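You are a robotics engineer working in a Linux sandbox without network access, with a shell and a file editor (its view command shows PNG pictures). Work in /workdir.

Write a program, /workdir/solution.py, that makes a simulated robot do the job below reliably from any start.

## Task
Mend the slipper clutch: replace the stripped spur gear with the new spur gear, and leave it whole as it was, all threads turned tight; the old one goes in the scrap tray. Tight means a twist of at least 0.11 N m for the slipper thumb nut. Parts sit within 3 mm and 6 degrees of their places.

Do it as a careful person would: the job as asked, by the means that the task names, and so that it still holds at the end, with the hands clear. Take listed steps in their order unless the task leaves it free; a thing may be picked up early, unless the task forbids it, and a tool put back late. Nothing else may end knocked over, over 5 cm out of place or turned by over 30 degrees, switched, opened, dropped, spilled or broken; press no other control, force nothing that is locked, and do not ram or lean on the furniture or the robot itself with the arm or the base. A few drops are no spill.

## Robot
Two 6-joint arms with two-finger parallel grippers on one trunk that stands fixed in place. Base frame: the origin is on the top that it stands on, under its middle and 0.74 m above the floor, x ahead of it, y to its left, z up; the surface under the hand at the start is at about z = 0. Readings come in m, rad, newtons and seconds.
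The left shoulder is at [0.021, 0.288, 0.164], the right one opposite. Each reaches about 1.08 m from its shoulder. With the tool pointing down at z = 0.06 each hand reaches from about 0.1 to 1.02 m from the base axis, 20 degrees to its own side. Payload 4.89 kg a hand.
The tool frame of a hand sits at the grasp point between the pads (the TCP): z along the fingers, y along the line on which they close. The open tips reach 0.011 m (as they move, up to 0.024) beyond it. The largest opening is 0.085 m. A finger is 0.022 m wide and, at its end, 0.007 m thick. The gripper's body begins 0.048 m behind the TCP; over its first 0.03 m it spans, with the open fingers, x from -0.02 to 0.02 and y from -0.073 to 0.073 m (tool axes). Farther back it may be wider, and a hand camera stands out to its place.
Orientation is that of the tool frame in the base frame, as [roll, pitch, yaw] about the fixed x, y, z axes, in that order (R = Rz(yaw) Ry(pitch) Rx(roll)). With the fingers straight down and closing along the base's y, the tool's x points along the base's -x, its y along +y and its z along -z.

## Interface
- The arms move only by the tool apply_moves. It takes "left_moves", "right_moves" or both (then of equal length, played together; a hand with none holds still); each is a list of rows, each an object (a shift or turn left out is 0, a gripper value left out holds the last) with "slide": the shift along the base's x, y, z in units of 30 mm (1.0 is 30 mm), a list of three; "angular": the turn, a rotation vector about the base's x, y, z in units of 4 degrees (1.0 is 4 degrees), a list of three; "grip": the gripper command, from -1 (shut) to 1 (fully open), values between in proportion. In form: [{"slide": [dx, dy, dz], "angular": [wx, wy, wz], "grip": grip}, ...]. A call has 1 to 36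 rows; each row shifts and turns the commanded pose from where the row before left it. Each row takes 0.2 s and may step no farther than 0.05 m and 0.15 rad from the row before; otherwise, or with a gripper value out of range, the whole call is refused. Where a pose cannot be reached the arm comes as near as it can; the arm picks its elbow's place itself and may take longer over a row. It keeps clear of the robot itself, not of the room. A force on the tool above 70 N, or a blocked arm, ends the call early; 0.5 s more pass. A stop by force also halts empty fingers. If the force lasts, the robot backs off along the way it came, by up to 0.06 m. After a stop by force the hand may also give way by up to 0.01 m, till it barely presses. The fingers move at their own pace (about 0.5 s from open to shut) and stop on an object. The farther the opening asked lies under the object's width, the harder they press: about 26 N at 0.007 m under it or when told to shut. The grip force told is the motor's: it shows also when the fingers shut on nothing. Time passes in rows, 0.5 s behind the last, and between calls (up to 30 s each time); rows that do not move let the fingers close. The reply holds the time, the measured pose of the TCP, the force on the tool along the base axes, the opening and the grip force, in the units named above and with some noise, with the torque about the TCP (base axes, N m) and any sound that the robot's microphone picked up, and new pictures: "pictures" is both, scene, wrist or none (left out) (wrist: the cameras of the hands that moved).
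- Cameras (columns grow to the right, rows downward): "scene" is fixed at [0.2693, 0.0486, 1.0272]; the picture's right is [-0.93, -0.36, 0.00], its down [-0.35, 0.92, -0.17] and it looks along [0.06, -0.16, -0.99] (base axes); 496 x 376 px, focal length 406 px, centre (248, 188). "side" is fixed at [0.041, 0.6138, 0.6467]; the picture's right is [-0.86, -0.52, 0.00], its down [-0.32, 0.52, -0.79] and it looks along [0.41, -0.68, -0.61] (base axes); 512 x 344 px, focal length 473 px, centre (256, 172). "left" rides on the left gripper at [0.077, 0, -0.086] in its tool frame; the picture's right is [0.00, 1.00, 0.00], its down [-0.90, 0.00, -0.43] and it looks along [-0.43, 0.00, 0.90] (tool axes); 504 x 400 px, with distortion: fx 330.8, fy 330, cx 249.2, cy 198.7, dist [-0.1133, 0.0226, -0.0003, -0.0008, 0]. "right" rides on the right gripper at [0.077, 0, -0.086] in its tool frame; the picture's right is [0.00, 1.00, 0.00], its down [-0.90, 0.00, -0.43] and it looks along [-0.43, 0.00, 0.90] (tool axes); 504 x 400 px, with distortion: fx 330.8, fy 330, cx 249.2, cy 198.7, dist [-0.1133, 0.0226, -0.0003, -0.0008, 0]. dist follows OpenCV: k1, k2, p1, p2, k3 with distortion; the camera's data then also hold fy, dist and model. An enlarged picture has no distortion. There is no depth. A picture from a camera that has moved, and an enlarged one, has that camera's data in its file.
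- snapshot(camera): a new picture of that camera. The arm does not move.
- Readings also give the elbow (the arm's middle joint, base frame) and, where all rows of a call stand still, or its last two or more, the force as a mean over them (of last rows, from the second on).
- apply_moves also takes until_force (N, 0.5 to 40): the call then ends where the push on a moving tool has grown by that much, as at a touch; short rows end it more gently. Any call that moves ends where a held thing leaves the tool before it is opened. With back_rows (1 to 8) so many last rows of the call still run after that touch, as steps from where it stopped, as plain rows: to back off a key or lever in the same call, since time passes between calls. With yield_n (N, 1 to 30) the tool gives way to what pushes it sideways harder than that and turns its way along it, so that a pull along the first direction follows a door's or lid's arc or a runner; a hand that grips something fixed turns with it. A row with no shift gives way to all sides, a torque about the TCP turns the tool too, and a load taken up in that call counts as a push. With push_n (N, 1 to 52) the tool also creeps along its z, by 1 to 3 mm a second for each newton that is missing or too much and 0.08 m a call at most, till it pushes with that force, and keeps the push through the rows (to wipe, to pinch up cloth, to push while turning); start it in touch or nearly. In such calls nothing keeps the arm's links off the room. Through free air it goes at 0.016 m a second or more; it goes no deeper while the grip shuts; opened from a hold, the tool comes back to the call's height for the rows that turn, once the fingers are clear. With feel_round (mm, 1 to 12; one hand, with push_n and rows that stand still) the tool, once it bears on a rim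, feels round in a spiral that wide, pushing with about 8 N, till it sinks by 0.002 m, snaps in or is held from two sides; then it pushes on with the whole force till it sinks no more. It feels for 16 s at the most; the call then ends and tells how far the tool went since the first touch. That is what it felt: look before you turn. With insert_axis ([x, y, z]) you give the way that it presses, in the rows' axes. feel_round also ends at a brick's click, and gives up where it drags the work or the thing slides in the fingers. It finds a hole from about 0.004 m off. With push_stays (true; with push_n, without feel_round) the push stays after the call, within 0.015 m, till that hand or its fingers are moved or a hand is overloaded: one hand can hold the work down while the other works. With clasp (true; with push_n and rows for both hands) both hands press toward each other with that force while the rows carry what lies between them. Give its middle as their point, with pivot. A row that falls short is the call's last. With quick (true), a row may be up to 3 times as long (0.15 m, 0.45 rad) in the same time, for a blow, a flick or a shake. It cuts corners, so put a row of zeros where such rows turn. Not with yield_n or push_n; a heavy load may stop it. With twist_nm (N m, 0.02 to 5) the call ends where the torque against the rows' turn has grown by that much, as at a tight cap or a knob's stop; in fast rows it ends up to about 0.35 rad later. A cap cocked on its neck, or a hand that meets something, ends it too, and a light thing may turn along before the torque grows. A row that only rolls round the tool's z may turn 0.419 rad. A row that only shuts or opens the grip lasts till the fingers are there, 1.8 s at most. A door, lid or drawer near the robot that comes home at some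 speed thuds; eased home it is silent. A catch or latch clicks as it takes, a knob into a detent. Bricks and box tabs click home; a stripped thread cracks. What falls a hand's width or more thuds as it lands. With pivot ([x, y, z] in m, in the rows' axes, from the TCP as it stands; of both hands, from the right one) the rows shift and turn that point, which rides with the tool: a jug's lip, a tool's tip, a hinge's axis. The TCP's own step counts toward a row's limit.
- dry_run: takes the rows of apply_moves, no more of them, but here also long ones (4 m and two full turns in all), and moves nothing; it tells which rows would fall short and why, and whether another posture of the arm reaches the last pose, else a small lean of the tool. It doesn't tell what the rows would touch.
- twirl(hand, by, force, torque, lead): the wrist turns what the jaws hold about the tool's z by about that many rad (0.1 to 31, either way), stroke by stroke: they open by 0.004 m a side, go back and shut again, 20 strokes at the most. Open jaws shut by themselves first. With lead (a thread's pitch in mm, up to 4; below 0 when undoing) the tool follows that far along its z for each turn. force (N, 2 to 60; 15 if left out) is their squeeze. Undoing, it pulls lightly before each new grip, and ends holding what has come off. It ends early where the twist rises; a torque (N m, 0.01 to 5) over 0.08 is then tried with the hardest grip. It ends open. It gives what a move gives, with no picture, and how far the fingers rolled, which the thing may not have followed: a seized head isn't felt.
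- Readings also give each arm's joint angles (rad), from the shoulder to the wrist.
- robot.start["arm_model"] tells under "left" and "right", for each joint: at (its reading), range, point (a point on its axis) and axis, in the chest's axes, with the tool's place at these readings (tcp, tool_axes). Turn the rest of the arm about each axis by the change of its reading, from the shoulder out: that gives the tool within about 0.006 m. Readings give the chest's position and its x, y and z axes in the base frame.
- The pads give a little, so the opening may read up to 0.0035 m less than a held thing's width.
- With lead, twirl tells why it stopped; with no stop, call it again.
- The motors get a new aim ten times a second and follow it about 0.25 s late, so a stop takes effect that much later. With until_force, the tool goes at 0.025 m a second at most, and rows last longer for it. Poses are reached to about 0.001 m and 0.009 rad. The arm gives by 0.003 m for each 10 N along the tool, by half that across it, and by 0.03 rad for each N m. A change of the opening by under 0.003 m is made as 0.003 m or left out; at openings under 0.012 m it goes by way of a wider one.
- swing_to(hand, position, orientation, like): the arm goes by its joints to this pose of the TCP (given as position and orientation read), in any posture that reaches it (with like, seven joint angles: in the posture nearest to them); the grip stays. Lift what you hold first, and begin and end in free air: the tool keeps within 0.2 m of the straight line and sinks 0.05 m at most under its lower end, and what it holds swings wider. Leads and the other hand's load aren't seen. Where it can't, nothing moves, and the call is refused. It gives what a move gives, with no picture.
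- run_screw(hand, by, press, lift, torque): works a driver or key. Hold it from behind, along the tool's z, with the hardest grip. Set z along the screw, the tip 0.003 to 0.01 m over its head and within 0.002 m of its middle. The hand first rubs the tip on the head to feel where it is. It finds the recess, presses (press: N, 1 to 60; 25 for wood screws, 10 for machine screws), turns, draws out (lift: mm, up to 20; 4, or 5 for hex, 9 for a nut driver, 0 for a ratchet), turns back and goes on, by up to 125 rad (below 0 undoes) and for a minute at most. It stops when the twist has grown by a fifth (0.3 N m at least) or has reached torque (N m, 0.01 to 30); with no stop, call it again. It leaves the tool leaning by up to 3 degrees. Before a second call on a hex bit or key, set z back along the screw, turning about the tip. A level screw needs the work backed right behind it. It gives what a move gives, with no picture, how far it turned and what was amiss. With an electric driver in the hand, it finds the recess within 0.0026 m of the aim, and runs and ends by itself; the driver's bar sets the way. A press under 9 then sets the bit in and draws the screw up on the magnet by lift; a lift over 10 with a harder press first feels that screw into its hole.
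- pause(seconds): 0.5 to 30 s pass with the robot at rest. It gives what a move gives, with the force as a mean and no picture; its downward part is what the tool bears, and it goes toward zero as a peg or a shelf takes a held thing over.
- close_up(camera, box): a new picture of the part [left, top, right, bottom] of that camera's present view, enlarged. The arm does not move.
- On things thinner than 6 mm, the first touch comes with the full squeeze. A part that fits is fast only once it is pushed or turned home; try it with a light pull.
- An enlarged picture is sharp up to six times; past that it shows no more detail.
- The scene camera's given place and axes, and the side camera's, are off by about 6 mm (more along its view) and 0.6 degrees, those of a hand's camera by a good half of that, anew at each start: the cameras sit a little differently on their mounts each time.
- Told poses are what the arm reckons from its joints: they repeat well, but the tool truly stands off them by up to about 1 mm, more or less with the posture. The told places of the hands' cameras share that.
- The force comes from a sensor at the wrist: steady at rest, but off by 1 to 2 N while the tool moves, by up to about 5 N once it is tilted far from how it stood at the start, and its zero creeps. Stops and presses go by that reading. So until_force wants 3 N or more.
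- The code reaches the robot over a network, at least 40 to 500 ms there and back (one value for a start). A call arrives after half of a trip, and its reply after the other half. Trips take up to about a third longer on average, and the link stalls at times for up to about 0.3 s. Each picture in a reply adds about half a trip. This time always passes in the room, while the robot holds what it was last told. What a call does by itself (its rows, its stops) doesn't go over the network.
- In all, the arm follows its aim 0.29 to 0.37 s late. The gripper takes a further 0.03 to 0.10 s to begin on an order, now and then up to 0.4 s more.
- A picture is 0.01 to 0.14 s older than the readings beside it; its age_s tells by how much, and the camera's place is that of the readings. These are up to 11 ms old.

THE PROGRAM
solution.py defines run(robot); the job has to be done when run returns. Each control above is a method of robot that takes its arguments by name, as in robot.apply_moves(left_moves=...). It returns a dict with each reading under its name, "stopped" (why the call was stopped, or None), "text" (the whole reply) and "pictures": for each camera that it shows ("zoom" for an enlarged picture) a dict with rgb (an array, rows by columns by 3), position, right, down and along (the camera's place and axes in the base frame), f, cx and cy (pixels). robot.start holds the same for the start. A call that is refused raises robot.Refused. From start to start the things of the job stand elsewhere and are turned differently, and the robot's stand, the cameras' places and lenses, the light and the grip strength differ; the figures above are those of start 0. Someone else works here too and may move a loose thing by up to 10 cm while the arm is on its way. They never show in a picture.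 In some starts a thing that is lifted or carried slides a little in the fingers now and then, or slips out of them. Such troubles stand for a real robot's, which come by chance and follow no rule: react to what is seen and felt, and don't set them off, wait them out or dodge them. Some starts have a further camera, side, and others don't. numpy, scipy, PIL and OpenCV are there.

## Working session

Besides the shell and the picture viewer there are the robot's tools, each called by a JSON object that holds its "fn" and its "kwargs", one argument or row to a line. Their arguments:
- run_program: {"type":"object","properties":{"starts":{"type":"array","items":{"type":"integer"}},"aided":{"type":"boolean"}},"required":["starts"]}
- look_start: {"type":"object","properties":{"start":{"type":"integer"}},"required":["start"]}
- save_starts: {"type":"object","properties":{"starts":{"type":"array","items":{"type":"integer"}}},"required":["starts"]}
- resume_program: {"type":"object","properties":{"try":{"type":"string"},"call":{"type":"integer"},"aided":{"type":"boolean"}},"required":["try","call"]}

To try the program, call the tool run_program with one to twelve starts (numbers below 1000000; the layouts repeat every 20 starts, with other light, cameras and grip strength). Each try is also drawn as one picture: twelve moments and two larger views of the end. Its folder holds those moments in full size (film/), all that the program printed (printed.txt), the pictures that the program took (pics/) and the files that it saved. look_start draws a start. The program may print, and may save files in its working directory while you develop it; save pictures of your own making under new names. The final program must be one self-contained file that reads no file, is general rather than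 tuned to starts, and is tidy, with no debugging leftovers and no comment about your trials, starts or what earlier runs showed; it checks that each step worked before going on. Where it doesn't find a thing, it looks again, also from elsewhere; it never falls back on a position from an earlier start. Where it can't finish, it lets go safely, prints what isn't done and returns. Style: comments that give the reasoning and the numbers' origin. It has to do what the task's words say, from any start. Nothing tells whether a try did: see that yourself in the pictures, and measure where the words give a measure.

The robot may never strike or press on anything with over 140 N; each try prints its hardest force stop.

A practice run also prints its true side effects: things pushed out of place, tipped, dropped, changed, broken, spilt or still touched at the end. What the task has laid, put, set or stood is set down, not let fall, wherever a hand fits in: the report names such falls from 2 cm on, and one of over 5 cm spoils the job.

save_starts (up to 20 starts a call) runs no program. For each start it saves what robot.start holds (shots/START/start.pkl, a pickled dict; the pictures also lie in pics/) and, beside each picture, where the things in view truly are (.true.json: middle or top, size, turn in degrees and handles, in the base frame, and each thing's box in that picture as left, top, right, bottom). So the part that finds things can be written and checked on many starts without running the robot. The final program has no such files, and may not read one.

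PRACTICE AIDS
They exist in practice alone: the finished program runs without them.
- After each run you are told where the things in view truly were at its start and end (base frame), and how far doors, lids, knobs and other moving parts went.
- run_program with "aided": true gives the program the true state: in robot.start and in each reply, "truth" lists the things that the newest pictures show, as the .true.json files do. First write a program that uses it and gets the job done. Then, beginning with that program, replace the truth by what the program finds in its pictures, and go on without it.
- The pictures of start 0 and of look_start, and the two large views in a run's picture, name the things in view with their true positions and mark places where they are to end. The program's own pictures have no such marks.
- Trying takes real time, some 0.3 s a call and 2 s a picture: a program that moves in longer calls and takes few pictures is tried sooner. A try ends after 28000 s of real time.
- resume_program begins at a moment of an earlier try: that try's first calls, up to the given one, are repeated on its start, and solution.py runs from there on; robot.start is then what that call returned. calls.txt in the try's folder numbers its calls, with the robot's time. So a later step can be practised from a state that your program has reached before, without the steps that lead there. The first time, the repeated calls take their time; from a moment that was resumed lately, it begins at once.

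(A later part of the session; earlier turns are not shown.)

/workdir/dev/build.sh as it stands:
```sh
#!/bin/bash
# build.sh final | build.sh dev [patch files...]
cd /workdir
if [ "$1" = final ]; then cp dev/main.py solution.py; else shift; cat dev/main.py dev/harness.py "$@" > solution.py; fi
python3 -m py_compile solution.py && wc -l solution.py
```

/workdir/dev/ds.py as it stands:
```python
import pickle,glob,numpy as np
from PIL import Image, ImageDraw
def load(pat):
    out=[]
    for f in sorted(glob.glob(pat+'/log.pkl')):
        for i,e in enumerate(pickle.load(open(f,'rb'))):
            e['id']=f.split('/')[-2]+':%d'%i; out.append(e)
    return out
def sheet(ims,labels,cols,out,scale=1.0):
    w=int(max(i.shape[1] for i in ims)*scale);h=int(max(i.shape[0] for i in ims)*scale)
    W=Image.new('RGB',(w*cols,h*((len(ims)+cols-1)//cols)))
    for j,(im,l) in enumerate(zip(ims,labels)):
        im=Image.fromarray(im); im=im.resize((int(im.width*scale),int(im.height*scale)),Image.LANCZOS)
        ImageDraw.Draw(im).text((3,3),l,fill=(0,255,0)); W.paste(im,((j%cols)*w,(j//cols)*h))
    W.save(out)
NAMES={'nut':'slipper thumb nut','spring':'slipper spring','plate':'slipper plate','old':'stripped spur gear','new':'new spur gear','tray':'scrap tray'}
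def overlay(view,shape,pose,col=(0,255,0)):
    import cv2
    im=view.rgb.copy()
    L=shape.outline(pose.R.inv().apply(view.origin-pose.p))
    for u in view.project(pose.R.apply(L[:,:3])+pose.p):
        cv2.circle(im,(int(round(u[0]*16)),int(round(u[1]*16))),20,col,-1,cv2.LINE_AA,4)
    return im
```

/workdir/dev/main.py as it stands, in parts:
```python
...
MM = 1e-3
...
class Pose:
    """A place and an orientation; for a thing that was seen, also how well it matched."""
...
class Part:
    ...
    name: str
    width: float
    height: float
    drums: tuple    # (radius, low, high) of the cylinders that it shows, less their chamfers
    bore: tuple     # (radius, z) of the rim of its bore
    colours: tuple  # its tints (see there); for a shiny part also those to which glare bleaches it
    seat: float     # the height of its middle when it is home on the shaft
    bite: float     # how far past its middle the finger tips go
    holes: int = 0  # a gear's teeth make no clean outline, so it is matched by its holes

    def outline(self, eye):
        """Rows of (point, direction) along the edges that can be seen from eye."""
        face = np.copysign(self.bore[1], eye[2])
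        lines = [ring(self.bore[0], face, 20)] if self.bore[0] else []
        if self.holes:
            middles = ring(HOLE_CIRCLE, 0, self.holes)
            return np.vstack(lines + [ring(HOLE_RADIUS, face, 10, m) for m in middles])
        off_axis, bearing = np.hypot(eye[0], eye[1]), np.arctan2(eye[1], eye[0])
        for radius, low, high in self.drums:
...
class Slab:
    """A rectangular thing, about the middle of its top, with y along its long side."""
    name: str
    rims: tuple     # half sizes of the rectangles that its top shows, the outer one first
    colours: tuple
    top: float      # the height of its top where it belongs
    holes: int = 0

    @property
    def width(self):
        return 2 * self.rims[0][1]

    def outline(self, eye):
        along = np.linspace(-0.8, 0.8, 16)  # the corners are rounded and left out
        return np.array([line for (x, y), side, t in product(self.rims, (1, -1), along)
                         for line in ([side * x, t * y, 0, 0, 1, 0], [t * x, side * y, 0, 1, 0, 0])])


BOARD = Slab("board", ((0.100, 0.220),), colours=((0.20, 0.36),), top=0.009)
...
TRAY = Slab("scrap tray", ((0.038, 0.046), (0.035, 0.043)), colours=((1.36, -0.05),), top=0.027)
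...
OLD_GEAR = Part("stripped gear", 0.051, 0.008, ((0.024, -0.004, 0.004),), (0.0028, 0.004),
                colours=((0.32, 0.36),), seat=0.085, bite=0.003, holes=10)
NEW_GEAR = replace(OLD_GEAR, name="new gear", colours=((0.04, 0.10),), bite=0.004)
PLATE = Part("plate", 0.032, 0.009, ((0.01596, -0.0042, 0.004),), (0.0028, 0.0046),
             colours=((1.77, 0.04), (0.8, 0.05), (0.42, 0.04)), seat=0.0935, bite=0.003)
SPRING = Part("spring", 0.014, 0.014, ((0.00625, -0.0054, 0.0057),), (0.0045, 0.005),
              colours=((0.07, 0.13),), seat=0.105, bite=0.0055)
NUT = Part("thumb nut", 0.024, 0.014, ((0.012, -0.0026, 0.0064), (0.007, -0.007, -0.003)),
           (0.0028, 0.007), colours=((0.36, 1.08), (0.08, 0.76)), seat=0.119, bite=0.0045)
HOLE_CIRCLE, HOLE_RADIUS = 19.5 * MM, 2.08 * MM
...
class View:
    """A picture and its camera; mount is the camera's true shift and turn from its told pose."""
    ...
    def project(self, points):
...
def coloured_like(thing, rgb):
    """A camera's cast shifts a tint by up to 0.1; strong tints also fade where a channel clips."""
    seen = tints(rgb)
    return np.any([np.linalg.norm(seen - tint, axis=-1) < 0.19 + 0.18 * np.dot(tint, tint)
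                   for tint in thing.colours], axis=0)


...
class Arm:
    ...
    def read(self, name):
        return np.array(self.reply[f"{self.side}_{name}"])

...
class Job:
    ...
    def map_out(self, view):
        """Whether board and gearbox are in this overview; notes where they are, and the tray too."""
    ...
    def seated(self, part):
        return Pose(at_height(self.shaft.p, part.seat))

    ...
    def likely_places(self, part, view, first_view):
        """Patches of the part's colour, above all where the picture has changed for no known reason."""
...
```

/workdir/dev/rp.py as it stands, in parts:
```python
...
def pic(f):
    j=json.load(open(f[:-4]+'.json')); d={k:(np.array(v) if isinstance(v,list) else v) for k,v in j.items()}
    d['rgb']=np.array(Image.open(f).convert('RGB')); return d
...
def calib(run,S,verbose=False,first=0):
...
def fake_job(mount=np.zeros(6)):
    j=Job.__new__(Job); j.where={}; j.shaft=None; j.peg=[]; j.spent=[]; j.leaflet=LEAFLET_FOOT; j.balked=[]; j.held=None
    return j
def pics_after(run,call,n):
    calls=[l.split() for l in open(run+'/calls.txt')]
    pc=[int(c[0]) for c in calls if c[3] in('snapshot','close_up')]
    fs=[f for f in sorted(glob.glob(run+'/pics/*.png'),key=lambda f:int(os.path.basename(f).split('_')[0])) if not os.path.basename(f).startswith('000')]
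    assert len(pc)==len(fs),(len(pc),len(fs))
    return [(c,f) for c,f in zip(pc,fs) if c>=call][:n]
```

```bash
cd /workdir && sed -n 960,1400p dev/main.py
```

```text
            views.append(self.camera.zoom(guess.p, part.width / 2 + 0.018))
            yaws.append(yaw)
        views = [view for view in views if view]
        if len(views) < 2:
            return None
        best = fit_part(part, views, Pose(guess.p), 0.01, 0.02)  # most often it stands upright
        for R in [guess.R] + attitudes(part):
            if best.score > GOOD_MATCH + 0.2:
                break
            found = fit_part(part, views[:1], Pose(guess.p, R), 8 * MM, 0.015, 25 * DEG)
            found = fit_part(part, views, found, MM, 0.02, 8 * DEG)
            best = max(best, found, key=lambda rival: rival.score)
        rivals = [best]
        if part is NUT:  # the same knurled drum, with the collar at its other end
            rivals.append(Pose(best.world(sum(NUT.drums[0][1:]) * UP), best.R * FLIP))
        best = max((fit_part(part, views, rival, MM, 2 * MM, 8 * DEG) for rival in rivals), key=lambda r: r.score)
        if best.score < GOOD_MATCH - 0.07 or not any(colour_fits(part, view, best) for view in views):
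            return None
        if part is not NUT and best.axis[2] < 0:
            best = replace(best, R=best.R * FLIP)  # all but the nut are alike on both faces
        if best.axis[2] > np.cos((18 if part is SPRING else 3) * DEG):
            best = replace(best, R=about_z(best.yaw))  # upright, as near as can be told
            standing = self.ground(best.p[None], blocks)[0] + part.height / 2
            if abs(best.p[2] - standing) < 3 * MM:
                best = replace(best, p=at_height(best.p, standing))
        return best

    def sight(self, part, pose, reach, **options):
        """The part's pose now; if it is no longer there, its place is forgotten."""
        seen = self.camera.see(part, pose, reach, **options)
        if seen is None:
            self.where.pop(part, None)
            raise Setback(f"the {part.name} is not where it should be")
        self.where[part] = seen
        return seen

    # ---- picking up

    def grasps(self, part, pose):
        """Tool poses and openings across the part's width, those most nearly along its axis first.

        In a tight spot the hand leans, opens less, or takes the part with one edge of its pads.
        """
        options = []
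        for turn, lean in product(np.arange(-180, 180, 22.5) * DEG, np.linspace(*LEANS, 19)):
            R = pointing_down(self.work_yaw + turn, lean)
            closing = R.apply([0, 1, 0])
            askew = closing @ pose.axis
            if abs(askew) > 0.2:
                continue
            R = turn_between(closing, (closing - askew * pose.axis) / np.sqrt(1 - askew ** 2)) * R
            facing = -R.apply(UP) @ pose.axis
            slant = np.arccos(np.clip(facing if part is NUT else abs(facing), -1, 1))
            for gap, aside in product((0.014, 0.007), (0, 0.006, -0.006)):
                cost = slant + 0.03 * abs(turn) + abs(askew) / 2 + 0.06 * (gap < 0.01) + 0.4 * bool(aside)
                tool = Pose(pose.p - R.apply([aside, 0, finger_reach(part.width) - part.bite]), R)
                options.append((cost, tool, part.width + gap))
        return [option[1:] for option in sorted(options, key=lambda option: option[0])]

    def clear_grasps(self, part, pose):
        """The grasps that, raised a little if need be, touch nothing else on the way in."""
        blocks = self.blocks(without=part)
        for tool, opening in self.grasps(part, pose):
            hand = np.vstack([hand_points(opening), hand_points(part.width)])
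            rise = self.overlap(tool, hand, blocks)
            tool = tool.shifted(rise * UP)
            shallow = rise > 8 * MM or tool.world(hand)[:, 2].min() > pose.p[2] - MM
            tried = any(apart(tool.p, other.p) < 5 * MM and (other.R.inv() * tool.R).magnitude() < 20 * DEG
                        for other in self.balked)
            if not (shallow or tried or self.overlap(tool.shifted(-HOVER * tool.axis), hand, blocks)):
                yield tool, opening

    def plan_grasp(self, part, pose):
        for tool, opening in islice(self.clear_grasps(part, pose), 300):
            if self.reachable(tool):
                return tool, opening
        self.where.pop(part, None)
        self.balked.clear()
        raise NoGrasp(f"the fingers cannot get at the {part.name}")

    def reach_round(self, part):
        """Brings the open fingers round the part, looking on the way and again when they are there."""
        pose = self.where.get(part) or self.search(part)
        tool, opening = self.plan_grasp(part, pose)
        hover = tool.shifted(-HOVER * tool.axis)
        self.travel(Pose(at_height(hover.p, max(CARRY, hover.p[2])), hover.R))
        self.arm.grip(opening)
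        self.balked.append(tool)  # stays if the hand does not get there
        self.travel(hover)
        shift = self.sight(part, pose, 7 * MM).p - pose.p
        if np.linalg.norm(shift) > 2 * MM:
            self.move(hover.shifted(shift))
        self.move(tool.shifted(shift), step=3 * MM, until_force=GUARD)
        self.balked.pop()
        shift = self.sight(part, self.where[part], 3 * MM).p - pose.p
        self.arm.settle(tool.p + shift)

    def pick_up(self, part):
        """Leaves the part in the fingers at carrying height."""
        if self.held is part:
            return
        self.reach_round(part)
        if self.on_shaft(self.where[part]):
            if part is NUT:
                self.unscrew()
            if part is OLD_GEAR and self.mesh is None:
                self.mesh = self.where[part].yaw
        self.close_on(part)
        # A part that binds on the shaft or the peg must not lift what it sits on.
        self.move(Pose(at_height(self.arm.aim.p, max(CARRY, self.arm.aim.p[2] + 0.02)), self.arm.aim.R),
                  step=3 * MM, until_force=GUARD)

    def close_on(self, part):
        hold = self.arm.pose.relative(self.where.pop(part))
        self.arm.grip(0)
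        if abs(self.arm.read("opening") - part.width) > 3.5 * MM:
            self.arm.grip(part.width + 0.01)
            raise Setback(f"the fingers missed the {part.name}")
        if part is not NUT and hold.axis[2] > 0:
            hold = replace(hold, R=hold.R * FLIP)
        self.held, self.hold = part, Pose(hold.p * [1, 0, 1], hold.R)  # the pads centre it between them

    def let_go(self, gap=0.008):
        self.arm.grip(self.held.width + gap)
        self.held = None

    # ---- setting down

    @property
    def slant(self):
        """The angle, about the closing line, between the held part's axis and the tool's."""
        return np.arctan2(-self.hold.axis[0], -self.hold.axis[2])

    def placing(self, point, floor, yaw, extra_lean=0.0):
        """The tool pose at that yaw that stands the held part on floor, as upright as the hand can lean."""
        R = pointing_down(yaw, np.clip(extra_lean - self.slant, *LEANS))
        middle = at_height(point, floor + self.held.half_height(R.apply(self.hold.axis)))
        return Pose(middle - R.apply(self.hold.p), R)

    def set_down(self, tool, gap):
        """Lowers the part till it is borne, and lets go; returns where it should now lie."""
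        self.travel(tool.shifted(12 * MM * UP))  # it may have slid down in the fingers
        if self.try_move(tool.shifted(-6 * MM * UP), step=MM, until_force=TOUCH):
            raise Setback(f"nothing is under the {self.held.name}")
        laid = self.arm.pose.carrying(self.hold)
        self.let_go(gap)
        self.move(self.arm.aim.shifted(0.045 * UP))
        return laid

    def parking_places(self):
        """Tool poses that stand the held part on the board with room round it, the best first."""
        part, board, blocks = self.held, self.where[BOARD], self.blocks()
        half = np.array(BOARD.rims[0]) - part.width / 2 - 0.018
        spots = board.world([(x, y, 0) for x, y in product(np.linspace(-half[0], half[0], 9),
                                                           np.linspace(-half[1], half[1], 25))])
        room = np.min([block.distance(spots) for block in blocks + self.spent], axis=0) - part.width / 2
        # Close to the trunk and the arms' feet the hand can take only a few poses.
        cramp = sum(np.maximum(radius - np.hypot(*(spots[:, :2] - foot).T), 0) for foot, radius in
                    (((0, 0), 0.2), ((0.06, 0.42), 0.3), ((0.06, -0.42), 0.36)))
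        cost = np.hypot(*(spots - self.shaft.p).T[:2]) - 5 * np.minimum(room, 0.04) + 3 * cramp
        hand = np.vstack([hand_points(part.width + 0.014), hand_points(part.width)])
        for index in np.argsort(cost):
            if room[index] < 0.012:
                continue
            for turn in np.array([0, 45, -45, 90, -90, 135, -135, 180]) * DEG:
                tool = self.placing(spots[index], BOARD.top, self.work_yaw + turn)
                rise = self.overlap(tool, hand, blocks)
                if rise < 7 * MM and (rise < 2 * MM or abs(self.slant) > 10 * DEG):
                    yield spots[index], tool.shifted(max(rise - MM, 0) * UP)

    def park(self):
        """Stands the held part on bare board. A part that lay on its side is set upright by this."""
        part = self.held
        for spot, tool in islice(self.parking_places(), 100):
            if self.reachable(tool):
                break
        else:
            raise Setback(f"there is no room for the {part.name}")
        self.travel(Pose(at_height(tool.p, CARRY), tool.R))
        self.spent.append(Block(Pose(spot), (0, 0), part.width / 2, 0))  # stays if this fails
        view = self.camera.zoom(spot, part.width / 2 + 0.01) if abs(self.slant) < 10 * DEG else None
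        if view:
            plan = Plan(view, spot, part.width / 2 + 4 * MM, MM)
            glare = plan.rgb[..., 0] > 240
            if (plan.seen & ~plan.mask(BOARD) & ~glare).mean() > 0.05:
                raise Setback(f"the place for the {part.name} is not bare")
        self.set_down(tool, 0.008)
        self.spent.pop()
        upright = Pose(spot + part.height / 2 * UP)
        self.where[part] = self.camera.see(part, upright, 6 * MM) or self.search(part)

    def take_off(self, part):
        self.pick_up(part)
        self.park()

    def scrap(self):
        """Sets the stripped gear down in the tray."""
        if TRAY not in self.where:
            self.find_tray()
        try:
            self.pick_up(OLD_GEAR)
        except NoGrasp:
            self.find_tray()
            if self.scrapped():  # it slipped into a corner of the tray, and has to stay there
                return
            raise
        if abs(self.slant) > 25 * DEG:
            self.park()
            self.pick_up(OLD_GEAR)
        # Only along the tray's length is there room for the fingers beside the gear.
        tray = self.where[TRAY]
        for lean, turn, half_turn in product((0, 12, -12, 22, -22), (0, 12, -12), (0, 180)):
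            stance = ((half_turn + turn) * DEG, lean * DEG)
            if self.reachable(self.in_tray(tray, *stance)):
                break
        else:
            del self.where[TRAY]
            raise Setback("the tray is out of reach")
        # From low down the gear and the fingers hide half of the rim, so that look is only a check.
        for height, reach, least in ((0.13, 5 * MM, GOOD_MATCH - 0.1), (0.04, MM, PART_MATCH - 0.1)):
            self.travel(self.in_tray(tray, *stance).shifted(height * UP))
            view = self.camera.zoom(tray.p, 0.06)
            tray = view and fit(TRAY, [view], tray, reach, spin=reach / 0.07)
            if not tray or tray.score < least:
                del self.where[TRAY]
                raise Setback("the tray is not where it was")
            self.where[TRAY] = tray
        self.where[OLD_GEAR] = self.set_down(self.in_tray(tray, *stance), 0.004)
        self.travel(Pose(at_height(self.arm.aim.p, CARRY), self.arm.aim.R))
        if not self.scrapped():
            raise Setback("the stripped gear is not lying in the tray")

    def in_tray(self, tray, turn, lean):
        return self.placing(tray.p, tray.p[2] - TRAY_DEPTH, tray.yaw + turn, lean)

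    def scrapped(self):
        """Whether the hand camera sees the tray where it was, and the stripped gear flat on its floor."""
        tray = self.where[TRAY]
        view = self.camera.zoom(tray.p, 0.06)
        if view:
            tray = fit(TRAY, [view], tray, 8 * MM, spin=8 * DEG)
            gear = fit_part(OLD_GEAR, [view], tray.shifted((OLD_GEAR.height / 2 - TRAY_DEPTH) * UP), 0.017)
            if tray.score > PART_MATCH and gear.score > GOOD_MATCH:
                self.where.update({TRAY: tray, OLD_GEAR: gear})
                return True
        self.where.pop(OLD_GEAR, None)
        del self.where[TRAY]
        return False

    def check_tray(self):
        if not self.held:
            self.find_tray()
            if self.scrapped():
                return
        self.scrap()

    # ---- fitting on the shaft

    def fit_to_mount(self):
        """The nut has to be on the tool's axis to be twirled; the others just must not foul the fingers."""
        nominal = finger_reach(self.held.width) - self.held.bite
        off_axis, slant = (1.2 * MM, 3 * DEG) if self.held is NUT else (8 * MM, 21 * DEG)
        return abs(self.hold.p[0]) < off_axis and abs(self.slant) < slant and self.hold.p[2] < nominal + 4 * MM

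    def over_shaft(self, z):
        """The tool pose that has the held part upright on the shaft's line, with its middle at z."""
        blocks = self.blocks()
        hand = hand_points(self.held.width + 0.008)
        for turn in np.array([0, 180, 36, -36, 144, -144]) * DEG:
            yaw = self.work_yaw + turn
            if self.held is NEW_GEAR:
                spin = (self.placing(self.shaft.p, 0, yaw).carrying(self.hold)).yaw
                yaw += wrap(self.mesh - spin, 0, HOLE_PITCH)
            home = self.placing(self.shaft.p, self.held.seat - self.held.height / 2, yaw)
            if self.overlap(home, hand, blocks) < 4 * MM and self.reachable(home):
                return home.shifted((z - self.held.seat) * UP)
        self.park()
        raise Setback("the hand cannot reach the shaft as it holds the part")

    def slide_on(self, part, under, depth):
        """Lowers the part over the shaft till its middle is below depth, and keeps hold of it."""
        self.pick_up(part)
        for _ in range(2):  # from upside down the nut takes two quarter turns
            if not self.fit_to_mount():
                self.park()
                self.pick_up(part)
        start = SHAFT_TIP + part.height / 2 + 5 * MM
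        above = self.over_shaft(start)
        self.travel(above.shifted(0.06 * UP))  # from here the camera sees past the held part
        mark = self.camera.see(under, self.seated(under), 7 * MM)
        if mark is None:
            self.map_out(self.overview())
            raise Setback(f"the {under.name} is not where it was")
        self.shaft = Pose(at_height(mark.p, 0), self.shaft.R)
        self.move(self.placing(self.shaft.p, start - part.height / 2, self.arm.split(above.R)[2]))
        seen = self.camera.see(part, self.arm.pose.carrying(self.hold), 4 * MM, 5 * MM, 15 * DEG, least=0.35)
        if seen:
            self.hold = self.arm.pose.relative(seen)
        if not seen or not self.fit_to_mount():
            self.park()
            raise Setback(f"the {part.name} shifted in the fingers")
        self.move(self.placing(self.shaft.p, start - part.height / 2, self.arm.split(above.R)[2]))
        self.arm.settle(at_height(self.shaft.p, start), self.hold.p)
        # The bore can catch on the shaft's tip, and again where its thread ends.
        for _ in range(4):
            height = self.arm.pose.world(self.hold.p)[2]
            self.try_move(self.arm.aim.shifted((part.seat - 2 * MM - height) * UP), step=MM, until_force=TOUCH)
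            if self.arm.pose.world(self.hold.p)[2] < depth:
                return
            self.arm.feel_round()
            self.check_load()
        raise Setback(f"the {part.name} does not go down the shaft")

    def fit_on(self, part, under):
        self.slide_on(part, under, part.seat + 5 * MM)
        self.let_go()
        self.move(Pose(at_height(self.arm.aim.p, CARRY), self.arm.aim.R))
        self.sight(part, self.seated(part), 2.5 * MM)

    # ---- the thread

    def centre_on_nut(self):
        """A twirl leaves the hand open, a little askew and off the nut; this sets it right again."""
        self.arm.grip(NUT.width + 0.014)
        below = self.arm.pose.world([0, 0, finger_reach(NUT.width) - NUT.bite])
        view = self.camera.zoom(below, 0.024)
        nut = fit_part(NUT, [view], Pose(below), 4 * MM, 5 * MM)
        if nut.score < GOOD_MATCH:
            self.where.pop(NUT, None)
            raise Setback("the thumb nut is not between the fingers")
        self.where[NUT] = nut
        goal = nut.p + (finger_reach(NUT.width) - NUT.bite) * UP
        self.move(Pose(goal, pointing_down(self.arm.split(self.arm.aim.R)[2])))
        self.arm.settle(goal)
        return nut.p[2] - NUT.seat

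    def unscrew(self):
        """One twirl gives two and a half turns."""
        for _ in range(5):
            self.arm.twirl(by=-31, lead=-PITCH_MM, torque=0.3)
            if "come off" in self.arm.stopped:
                self.where[NUT] = Pose(self.arm.pose.world([0, 0, finger_reach(NUT.width) - NUT.bite]))
                return
            if self.centre_on_nut() > THREAD + 0.5 * MM:
                return
        raise Setback("the thumb nut does not come off")

    def fit_nut(self):
        self.slide_on(NUT, PLATE, NUT.seat + THREAD + 2 * MM)
        self.held = None
        for _ in range(6):
            self.arm.twirl(by=31, lead=PITCH_MM, torque=TIGHT - 0.03)
            stiff = "twist" in self.arm.stopped
            if self.centre_on_nut() < 2 * MM and stiff:
                return
        raise Setback("the thumb nut does not go home")

    def tighten(self):
        """Turns on in small steps till the wrist reads the twist, which grows by 0.005 N m a degree.

        It is read right after each step, since the pads creep and it fades within two seconds.
        """
        self.reach_round(NUT)
        zero, readings, twist = self.arm.resting_twist(), [0.0], 0.0
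        self.arm.grip(0)
        while len(readings) <= 8 and twist < TIGHT:
            self.arm.go(Pose(self.arm.aim.p, about_z(-5 * DEG) * self.arm.aim.R))
            readings.append(self.arm.read("ft_torque")[2] - zero)
            twist = max(np.mean(readings[-2:]), readings[-1] - 0.03)  # a lone reading needs more margin
        self.arm.grip(NUT.width + 0.014)
        print('   twists', np.round(readings, 2).tolist(), zero)
        if twist < TIGHT:
            raise Setback("the thumb nut is not tight yet")
        if self.centre_on_nut() > 2 * MM:
            raise Setback("the thumb nut is stiff but not home")


def run(robot):
    Job(robot).run()
```

```bash
cd /workdir && cat dev/t6.py && cat dev/harness.py && cat dev/p_move.py && cat dev/p_drop.py && cat dev/rp.py && ls dev runs | head -100 && nproc
```

```text
import sys,re; sys.path.insert(0,'dev')
from rp import *
# rank of the true place among the likely places, first outlook, for every MOVED line
PN={'plate':PLATE,'spring':SPRING,'thumb nut':NUT}
for run in sorted(glob.glob('runs/02[46]_*')):
    txt=open(run+'/out.txt').read()
    moves=re.findall(r'MOVED (.*?) to \[\s*(\S+)\s+(\S+)\].*floor (\d+) call (\d+)',txt)
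    tj=[t for t in json.load(open(glob.glob('shots/%d/pics/000_scene.true.json'%(100+int(run.split('start')[1])%20))[0]))]  if False else None
    first=[f for c,f in pics_after(run,1,30) if 'left' in f]
    v=View(pic(first[0])); j=fake_job(); j.map_out(v); S=j.shaft.p
    mount,_=calib(run,S); v0=View(pic(first[1]),mount); j.shaft=None; j.map_out(v0); S=j.shaft.p
    out=[]
    for n,x,y,fl,c in moves:
        part=PN[n]; true=S+[float(x)*MM,float(y)*MM,float(fl)*MM+part.height/2]
        v=View(pic([f for c,f in pics_after(run,int(c),30) if 'left' in f][0]),mount)
        j.where={BOARD:j.where[BOARD],TRAY:Pose(S+[0,-0.16,0.027]),OLD_GEAR:Pose(S+[0,-0.16,0.016])}
        for o in {NUT:(NEW_GEAR,PLATE,SPRING),SPRING:(NEW_GEAR,PLATE),PLATE:(NEW_GEAR,)}[part]: j.where[o]=j.seated(o)
        pl=list(j.likely_places(part,v,v0)); d=[apart(p,true) for p in pl]
        out.append((n,int(np.argmin(d)) if d and min(d)<0.016 else None))
    print(run,out)


# ======================= development harness (not part of the final program)
import sys, time, pickle, traceback, functools
np.set_printoptions(precision=1, suppress=True, linewidth=200)
TN = {NUT: 'slipper thumb nut', SPRING: 'slipper spring', PLATE: 'slipper plate', OLD_GEAR: 'stripped spur gear', NEW_GEAR: 'new spur gear', TRAY: 'scrap tray'}
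OPT = dict(drop=0)
#OPTIONS
class Tap:
    def __init__(s, r):
        s.r = r; s.start = r.start; s.Refused = r.Refused; s.T = {}; s.t = 0; s.n = 0; s.pics = []; s.up(r.start)
    def up(s, o):
        s.t = o.get('t', s.t)
        for t in o.get('truth', []):
            if 'centre' in t: s.T[t['name']] = t
    def __getattr__(s, k):
        def f(**kw):
            o = getattr(s.r, k)(**kw); s.n += 1; s.up(o)
            if k == 'twirl' or 'feel_round' in kw or (o.get('stopped') and not ('as much as was asked' in o['stopped'] and kw.get('until_force') == TOUCH)) or 'heard' in o['text']:
                print('   %s #%d t=%.0f' % (k, s.n, s.t), o.get('fingers rolled', ''), o.get('left_position'), o.get('left_contact_force'), o.get('left_ft_torque'), str(o.get('stopped'))[:70], [l for l in o['text'].split('\n') if 'heard' in l] or '')
            return o
        return f
def fmt(x, J):
    if isinstance(x, Pose):
        S = J.shaft.p if J.shaft is not None else 0
        return '%s tilt %.0f yaw %.0f sc %.2f' % ((x.p - S) / MM, np.arccos(np.clip(x.axis[2], -1, 1)) / DEG, x.yaw / DEG, x.score)
    if isinstance(x, (Part, Slab)): return x.name
    if isinstance(x, tuple): return ' '.join(fmt(y, J) for y in x)
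    if isinstance(x, float): return '%.4f' % x
    if isinstance(x, np.ndarray): return str(x / MM)
    return str(x) if isinstance(x, (bool, np.bool_, str, type(None))) else ''
def trace(cls, name, J):
    f = getattr(cls, name)
    def g(self, *a, **k):
        r = f(self, *a, **k); j = J[0]; tr = ''
        if a and isinstance(a[0], Part) and isinstance(r, Pose) and TN.get(a[0]) in j.robot.T:
            t = j.robot.T[TN[a[0]]]; tr = ' | err %s tilt %s' % ((r.p - t['centre']) / MM, t['tilt'])
        print('  %s #%d t=%.0f %s -> %s%s' % (name, j.robot.n, j.robot.t, ' '.join(fmt(x, j) for x in a[:1]), fmt(r, j), tr)); sys.stdout.flush()
        return r
    setattr(cls, name, g)
def run(robot):
    real = sys.stdout; sys.stdout = open('out.txt', 'w'); t0 = time.process_time()
    tap = Tap(robot); job = Job(tap); J = [job]
    trace(Camera, 'see', J)
    for n in ('plan_grasp', 'identify', 'measure', 'find_tray', 'centre_on_nut', 'set_down', 'scrapped'): trace(Job, n, J)
    go = Arm.go
    def go1(self, goal, step=0.03, **o):
        r = go(self, goal, step, **o)
        if not self.stopped and (not r or np.linalg.norm(goal.relative(self.pose).p) > 1.8 * MM):
            off = goal.relative(self.pose); print('   SHORT #%d' % tap.n, goal.p / MM, self.split(goal.R) / DEG, 'off', off.p / MM, off.R.as_rotvec() / DEG, self.read('joint angles'))
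        return r
    Arm.go = go1
    cf = colour_fits
    def cf1(part, view, pose):
        if pose.score > 0.55 and pose.axis[2] > 0.95:
            rgb = view.sample(view.picture['rgb'], pose.world(part.skin(pose.local(view.origin))))[0]
            print('    colour %s %.2f %s %s' % (part.name.replace(' ', '_'), coloured_like(part, rgb).mean(), np.median(rgb, 0).tolist(), np.round(np.median(tints(rgb), 0).astype(float), 2).tolist()))
        return cf(part, view, pose)
    globals()['colour_fits'] = cf1
    if 'patch' in globals(): patch(job)
    try: job.run()
    except Exception: traceback.print_exc(file=sys.stdout)
    print('END t=%.0f calls=%d cpu=%.0f' % (tap.t, tap.n, time.process_time() - t0)); sys.stdout.flush(); sys.stdout = real
    print(''.join(l for l in open('out.txt') if not l.startswith(' '))[-1200:])

def patch(job):
    """Plays the other worker: puts each parked part somewhere else just before it is fetched."""
    import zlib
    rng = np.random.default_rng(zlib.crc32(job.robot.start['pictures']['scene']['rgb'].tobytes()))
    done = set(); slide_on = Job.slide_on
    def shuffle(part):
        old = job.where[part]
        job.pick_up(part)
        blocks = job.blocks(); hand = np.vstack([hand_points(part.width + 0.008), hand_points(part.width)])
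        tight = rng.random() < 0.6
        for n in range(3000):
            a = rng.uniform(0, 2 * np.pi); p = old.p + rng.uniform(0.02, 0.1) * np.array([np.cos(a), np.sin(a), 0])
            c = min(b.distance(p) for b in blocks) - part.width / 2
            e = job.board_block().distance(p)
            if c < 0.003 or (tight and n < 1500 and c > 0.012) or job.ahead(p) + part.width / 2 > 0.11 or np.hypot(*p[:2]) < 0.13: continue
            if 0 < e < part.width / 2 + 0.002: continue
            floor = BOARD.top if e == 0 else 0
            opts = []
            for turn in range(-180, 180, 30):
                tool = job.placing(p, floor, job.work_yaw + turn * DEG)
                opts.append((job.overlap(tool, hand, blocks), abs(turn), turn, tool))
            for rise, _, _, tool in sorted(opts, key=lambda o: o[:3])[:4]:
                tool = tool.shifted((rise + MM) * UP)
                if rise < 0.035 and job.reachable(tool):
                    job.travel(tool); job.let_go(); job.move(Pose(at_height(tool.p, CARRY), tool.R))
                    print('MOVED', part.name, 'to', np.round((p - job.shaft.p) / MM)[:2], 'clear %.0f rise %.0f floor %.0f' % (c / MM, rise / MM, floor / MM), 'call', job.robot.n)
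                    job.where[part] = old
                    return
        job.park()
    def slide_on2(self, part, *a):
        if part is not NEW_GEAR and part not in done:
            done.add(part); shuffle(part)
        return slide_on(self, part, *a)
    Job.slide_on = slide_on2

def patch(job):
    """Lets one or two parts fall during carrying moves; which ones depends on the start picture."""
    import zlib
    rng = np.random.default_rng(zlib.crc32(job.robot.start['pictures']['scene']['rgb'].tobytes()))
    # (part, number of the carrying move)
    parts = [NUT, SPRING, PLATE, OLD_GEAR, NEW_GEAR]
    plan = {}
    for i in rng.choice(5, NDROP, replace=False):
        plan[parts[i]] = int(rng.integers(1, 4 if parts[i] in (OLD_GEAR, NEW_GEAR) else 9))
    print('PLAN', {p.name: n for p, n in plan.items()})
    go = Arm.go
    def go2(self, goal, step=0.03, **o):
        p = job.held
        if self is job.arm and p in plan and np.linalg.norm(goal.p - self.aim.p) > 0.02:
            plan[p] -= 1
            if plan[p] < 0:
                del plan[p]
                f = rng.uniform(0.15, 0.9)
                a, b = self.split(self.aim.R), self.split(goal.R); m = a + f * (b - a)
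                mid = Pose(self.aim.p + f * (goal.p - self.aim.p), Rot.from_rotvec(m * [1, 1, 0]) * about_z(m[2]) * FLIP)
                go(self, mid, step, **o)
                print('DROP', p.name, 'at', np.round((self.pose.p - job.shaft.p) / MM), 'call', job.robot.n)
                self.grip(p.width + 0.004); self.grip(0)
                return False
        return go(self, goal, step, **o)
    Arm.go = go2
NDROP = 2
import sys,json,glob,os; sys.path.insert(0,'/workdir/dev')
from main import *
from ds import sheet
from PIL import Image
np.set_printoptions(precision=2,suppress=True,linewidth=200)
def pic(f):
    j=json.load(open(f[:-4]+'.json')); d={k:(np.array(v) if isinstance(v,list) else v) for k,v in j.items()}
    d['rgb']=np.array(Image.open(f).convert('RGB')); return d
def draw(view,thing,pose,im=None,col=(0,255,0)):
    im=view.picture['rgb'].copy() if im is None else im
    for u in view.project(pose.world(thing.outline(pose.local(view.origin))[:,:3])):
        cv2.circle(im,(int(round(u[0]*16)),int(round(u[1]*16))),20,col,-1,cv2.LINE_AA,4)
    return im
def calib(run,S,verbose=False,first=0):
    top=np.array([S[0],S[1],0.126]); si=[]; ims=[]
    for f in sorted(glob.glob(run+'/pics/*zoom.png'))[first:first+7]:
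        v=View(pic(f)); n=fit_part(NUT,[v],Pose(top-0.007*UP),0.014,0.015)
        si.append((v.picture,v.project(n.p+0.007*UP))); ims.append(draw(v,NUT,n))
        if verbose: print(f[-12:],(n.p+0.007*UP-top)/MM,round(n.score,2))
    m,t,miss=solve_mount(si,top)
    if verbose:
        print('mount',m[:3]/MM,m[3:]/DEG,'top',(t-top)/MM,'miss',miss/MM)
        for p,px in si:
            v=View(p,m); print('  ',(v.project(t)-px)/v.scale(t)/MM)
    return m,ims
def fake_job(mount=np.zeros(6)):
    j=Job.__new__(Job); j.where={}; j.shaft=None; j.peg=[]; j.spent=[]; j.leaflet=LEAFLET_FOOT; j.balked=[]; j.held=None
    return j
def pics_after(run,call,n):
    calls=[l.split() for l in open(run+'/calls.txt')]
    pc=[int(c[0]) for c in calls if c[3] in('snapshot','close_up')]
    fs=[f for f in sorted(glob.glob(run+'/pics/*.png'),key=lambda f:int(os.path.basename(f).split('_')[0])) if not os.path.basename(f).startswith('000')]
    assert len(pc)==len(fs),(len(pc),len(fs))
    return [(c,f) for c,f in zip(pc,fs) if c>=call][:n]
dev:
S.pkl
base.py
base2.py
build.sh
cal.pkl
cal.py
col.py
dims.py
ds.py
harness.py
main.py
main_v1.py
main_v2.py
mont.py
p_drop.py
p_exp.py
p_move.py
rect.py
rp.py
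skel.py
t1.py
t2.py
t3.py
t4.py
t5.py
t6.py
v.png
vis.py

runs:
002_start0
003_start0
004_start0
005_start0
006_start0
007_start0
008_start0
009_start18
009_start3
009_start4
009_start5
010_start3
011_start0
011_start1
011_start10
011_start11
011_start12
011_start13
011_start14
011_start16
011_start17
011_start2
011_start7
011_start9
012_start2
012_start5
013_start2
014_start22
014_start23
014_start24
014_start25
015_start20
015_start21
015_start24
015_start25
015_start26
015_start27
015_start28
015_start29
016_start21
017_start21
017_start26
017_start30
017_start31
017_start32
017_start33
017_start34
017_start35
017_start36
017_start37
017_start38
017_start39
018_start40
018_start41
018_start42
018_start43
018_start44
018_start45
018_start46
018_start47
018_start48
018_start49
023_start107
023_start108
023_start114
023_start118
023_start124
023_start125
023_start133
2
```

```bash
cd /workdir && cp dev/main.py dev/main_v3.py && time python3 dev/t6.py > /tmp/t6_before.txt; python3 - <<'E'
import re
s=open('dev/main.py').read()
s=s.replace('''    holes: int = 0  # a gear's teeth make no clean outline, so it is matched by its holes
''','''    holes: int = 0  # a gear's teeth make no clean outline, so it is matched by its holes
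    shiny: bool = False  # glare can turn its flat top quite white
''')
s=s.replace('''    top: float      # the height of its top where it belongs
    holes: int = 0
''','''    top: float      # the height of its top where it belongs
    holes = 0
    shiny = False
''')
s=s.replace("seat=0.119, bite=0.0045)","seat=0.119, bite=0.0045, shiny=True)")
s=s.replace("seat=0.0935, bite=0.003)","seat=0.0935, bite=0.003, shiny=True)")
s=s.replace('''    return np.any([np.linalg.norm(seen - tint, axis=-1) < 0.19 + 0.18 * np.dot(tint, tint)
                   for tint in thing.colours], axis=0)
''','''    alike = [np.linalg.norm(seen - tint, axis=-1) < 0.19 + 0.18 * np.dot(tint, tint) for tint in thing.colours]
    return np.any(alike, axis=0) | (thing.shiny & (rgb[..., :2].min(-1) > 240))
''')
open('dev/main.py','w').write(s)
E
python3 dev/t6.py > /tmp/t6_after.txt; cat /tmp/t6_before.txt; echo; diff /tmp/t6_before.txt /tmp/t6_after.txt
```

```text
runs/024_start102 [('plate', 0)]
runs/024_start105 [('plate', 0), ('spring', 0), ('thumb nut', 0)]
runs/024_start116 [('spring', 0)]
runs/024_start123 [('plate', 0), ('spring', 0), ('thumb nut', 0)]
runs/024_start131 [('spring', 0), ('thumb nut', None)]
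runs/024_start144 [('plate', 0)]
runs/024_start151 [('plate', 0), ('spring', 0), ('thumb nut', 0)]
runs/024_start160 [('plate', 0), ('spring', 0), ('thumb nut', 2)]
runs/024_start169 [('plate', 0)]
runs/024_start39 [('spring', 0), ('thumb nut', 0)]
runs/024_start41 [('plate', 0), ('spring', 0), ('thumb nut', 0)]
runs/024_start46 [('plate', 0), ('spring', 0), ('thumb nut', 2)]
runs/026_start102 [('plate', 0), ('spring', None), ('thumb nut', 0)]
runs/026_start109 [('spring', 0), ('thumb nut', 0)]
runs/026_start110 [('plate', 0), ('spring', 0), ('thumb nut', 0)]
runs/026_start111 [('thumb nut', 0)]
runs/026_start112 [('plate', 0), ('spring', 0), ('thumb nut', 2)]
runs/026_start113 [('spring', 0), ('thumb nut', 0)]
runs/026_start115 [('plate', 0), ('spring', 0), ('thumb nut', 0)]
runs/026_start116 [('plate', 0), ('spring', 0), ('thumb nut', 0)]
runs/026_start117 [('plate', 0), ('thumb nut', 0)]
runs/026_start119 [('plate', 0), ('spring', 0), ('thumb nut', 0)]
runs/026_start120 [('spring', 0), ('thumb nut', 0)]
runs/026_start169 [('plate', 0), ('spring', 0), ('thumb nut', 0)]

5c5
< runs/024_start131 [('spring', 0), ('thumb nut', None)]
---
> runs/024_start131 [('spring', 0), ('thumb nut', 0)]
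8c8
< runs/024_start160 [('plate', 0), ('spring', 0), ('thumb nut', 2)]
---
> runs/024_start160 [('plate', 0), ('spring', 0), ('thumb nut', 5)]
12c12
< runs/024_start46 [('plate', 0), ('spring', 0), ('thumb nut', 2)]
---
> runs/024_start46 [('plate', 0), ('spring', 0), ('thumb nut', 0)]
17c17
< runs/026_start112 [('plate', 0), ('spring', 0), ('thumb nut', 2)]
---
> runs/026_start112 [('plate', 0), ('spring', 0), ('thumb nut', 0)]
real	1m26.938s
user	1m24.808s
sys	0m1.833s
```

```bash
cd /workdir && cat > /tmp/t7.py <<'E'
import sys,re; sys.path.insert(0,'dev')
from rp import *
PN={'plate':PLATE,'spring':SPRING,'thumb nut':NUT}
ims=[]
for run,name in (('runs/024_start160','thumb nut'),('runs/026_start102','spring')):
    txt=open(run+'/out.txt').read()
    moves=re.findall(r'MOVED (.*?) to \[\s*(\S+)\s+(\S+)\].*floor (\d+) call (\d+)',txt)
    first=[f for c,f in pics_after(run,1,30) if 'left' in f]
    v=View(pic(first[0])); j=fake_job(); j.map_out(v); S=j.shaft.p
    mount,_=calib(run,S); v0=View(pic(first[1]),mount); j.shaft=None; j.map_out(v0); S=j.shaft.p
    for n,x,y,fl,c in moves:
        if n!=name: continue
        part=PN[n]; true=S+[float(x)*MM,float(y)*MM,float(fl)*MM+part.height/2]
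        v=View(pic([f for c,f in pics_after(run,int(c),30) if 'left' in f][0]),mount)
        j.where={BOARD:j.where[BOARD],TRAY:Pose(S+[0,-0.16,0.027]),OLD_GEAR:Pose(S+[0,-0.16,0.016])}
        for o in {NUT:(NEW_GEAR,PLATE,SPRING),SPRING:(NEW_GEAR,PLATE),PLATE:(NEW_GEAR,)}[part]: j.where[o]=j.seated(o)
        pl=list(j.likely_places(part,v,v0)); im=v.picture['rgb'].copy(); im=cv2.resize(im,None,fx=2,fy=2)
        for i,p in enumerate(pl):
            u=(v.project(p)*2).astype(int); cv2.circle(im,tuple(map(int,u)),18,(0,255,0),1); cv2.putText(im,str(i),tuple(map(int,u+15)),0,0.6,(0,255,0),2)
        u=(v.project(true)*2).astype(int); cv2.circle(im,tuple(map(int,u)),26,(255,0,255),1)
        ims.append(im[:560])
Image.fromarray(np.vstack(ims)).save('/tmp/t7.png')
E
python3 /tmp/t7.py
```

```text
(no output)
```

View /tmp/t7.png

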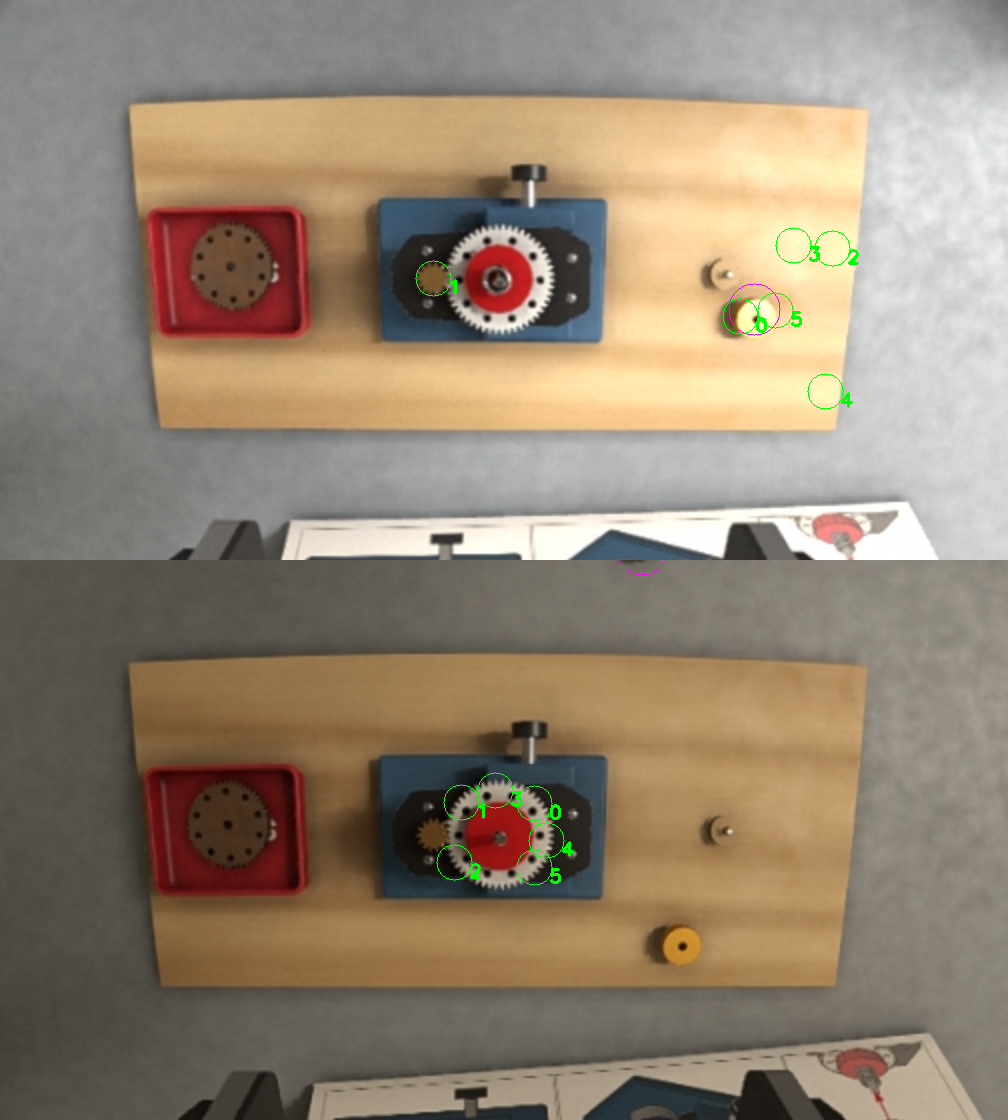

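```bash
cd /workdir && dev/build.sh dev dev/p_move.py
```

```text
1439 solution.py
```

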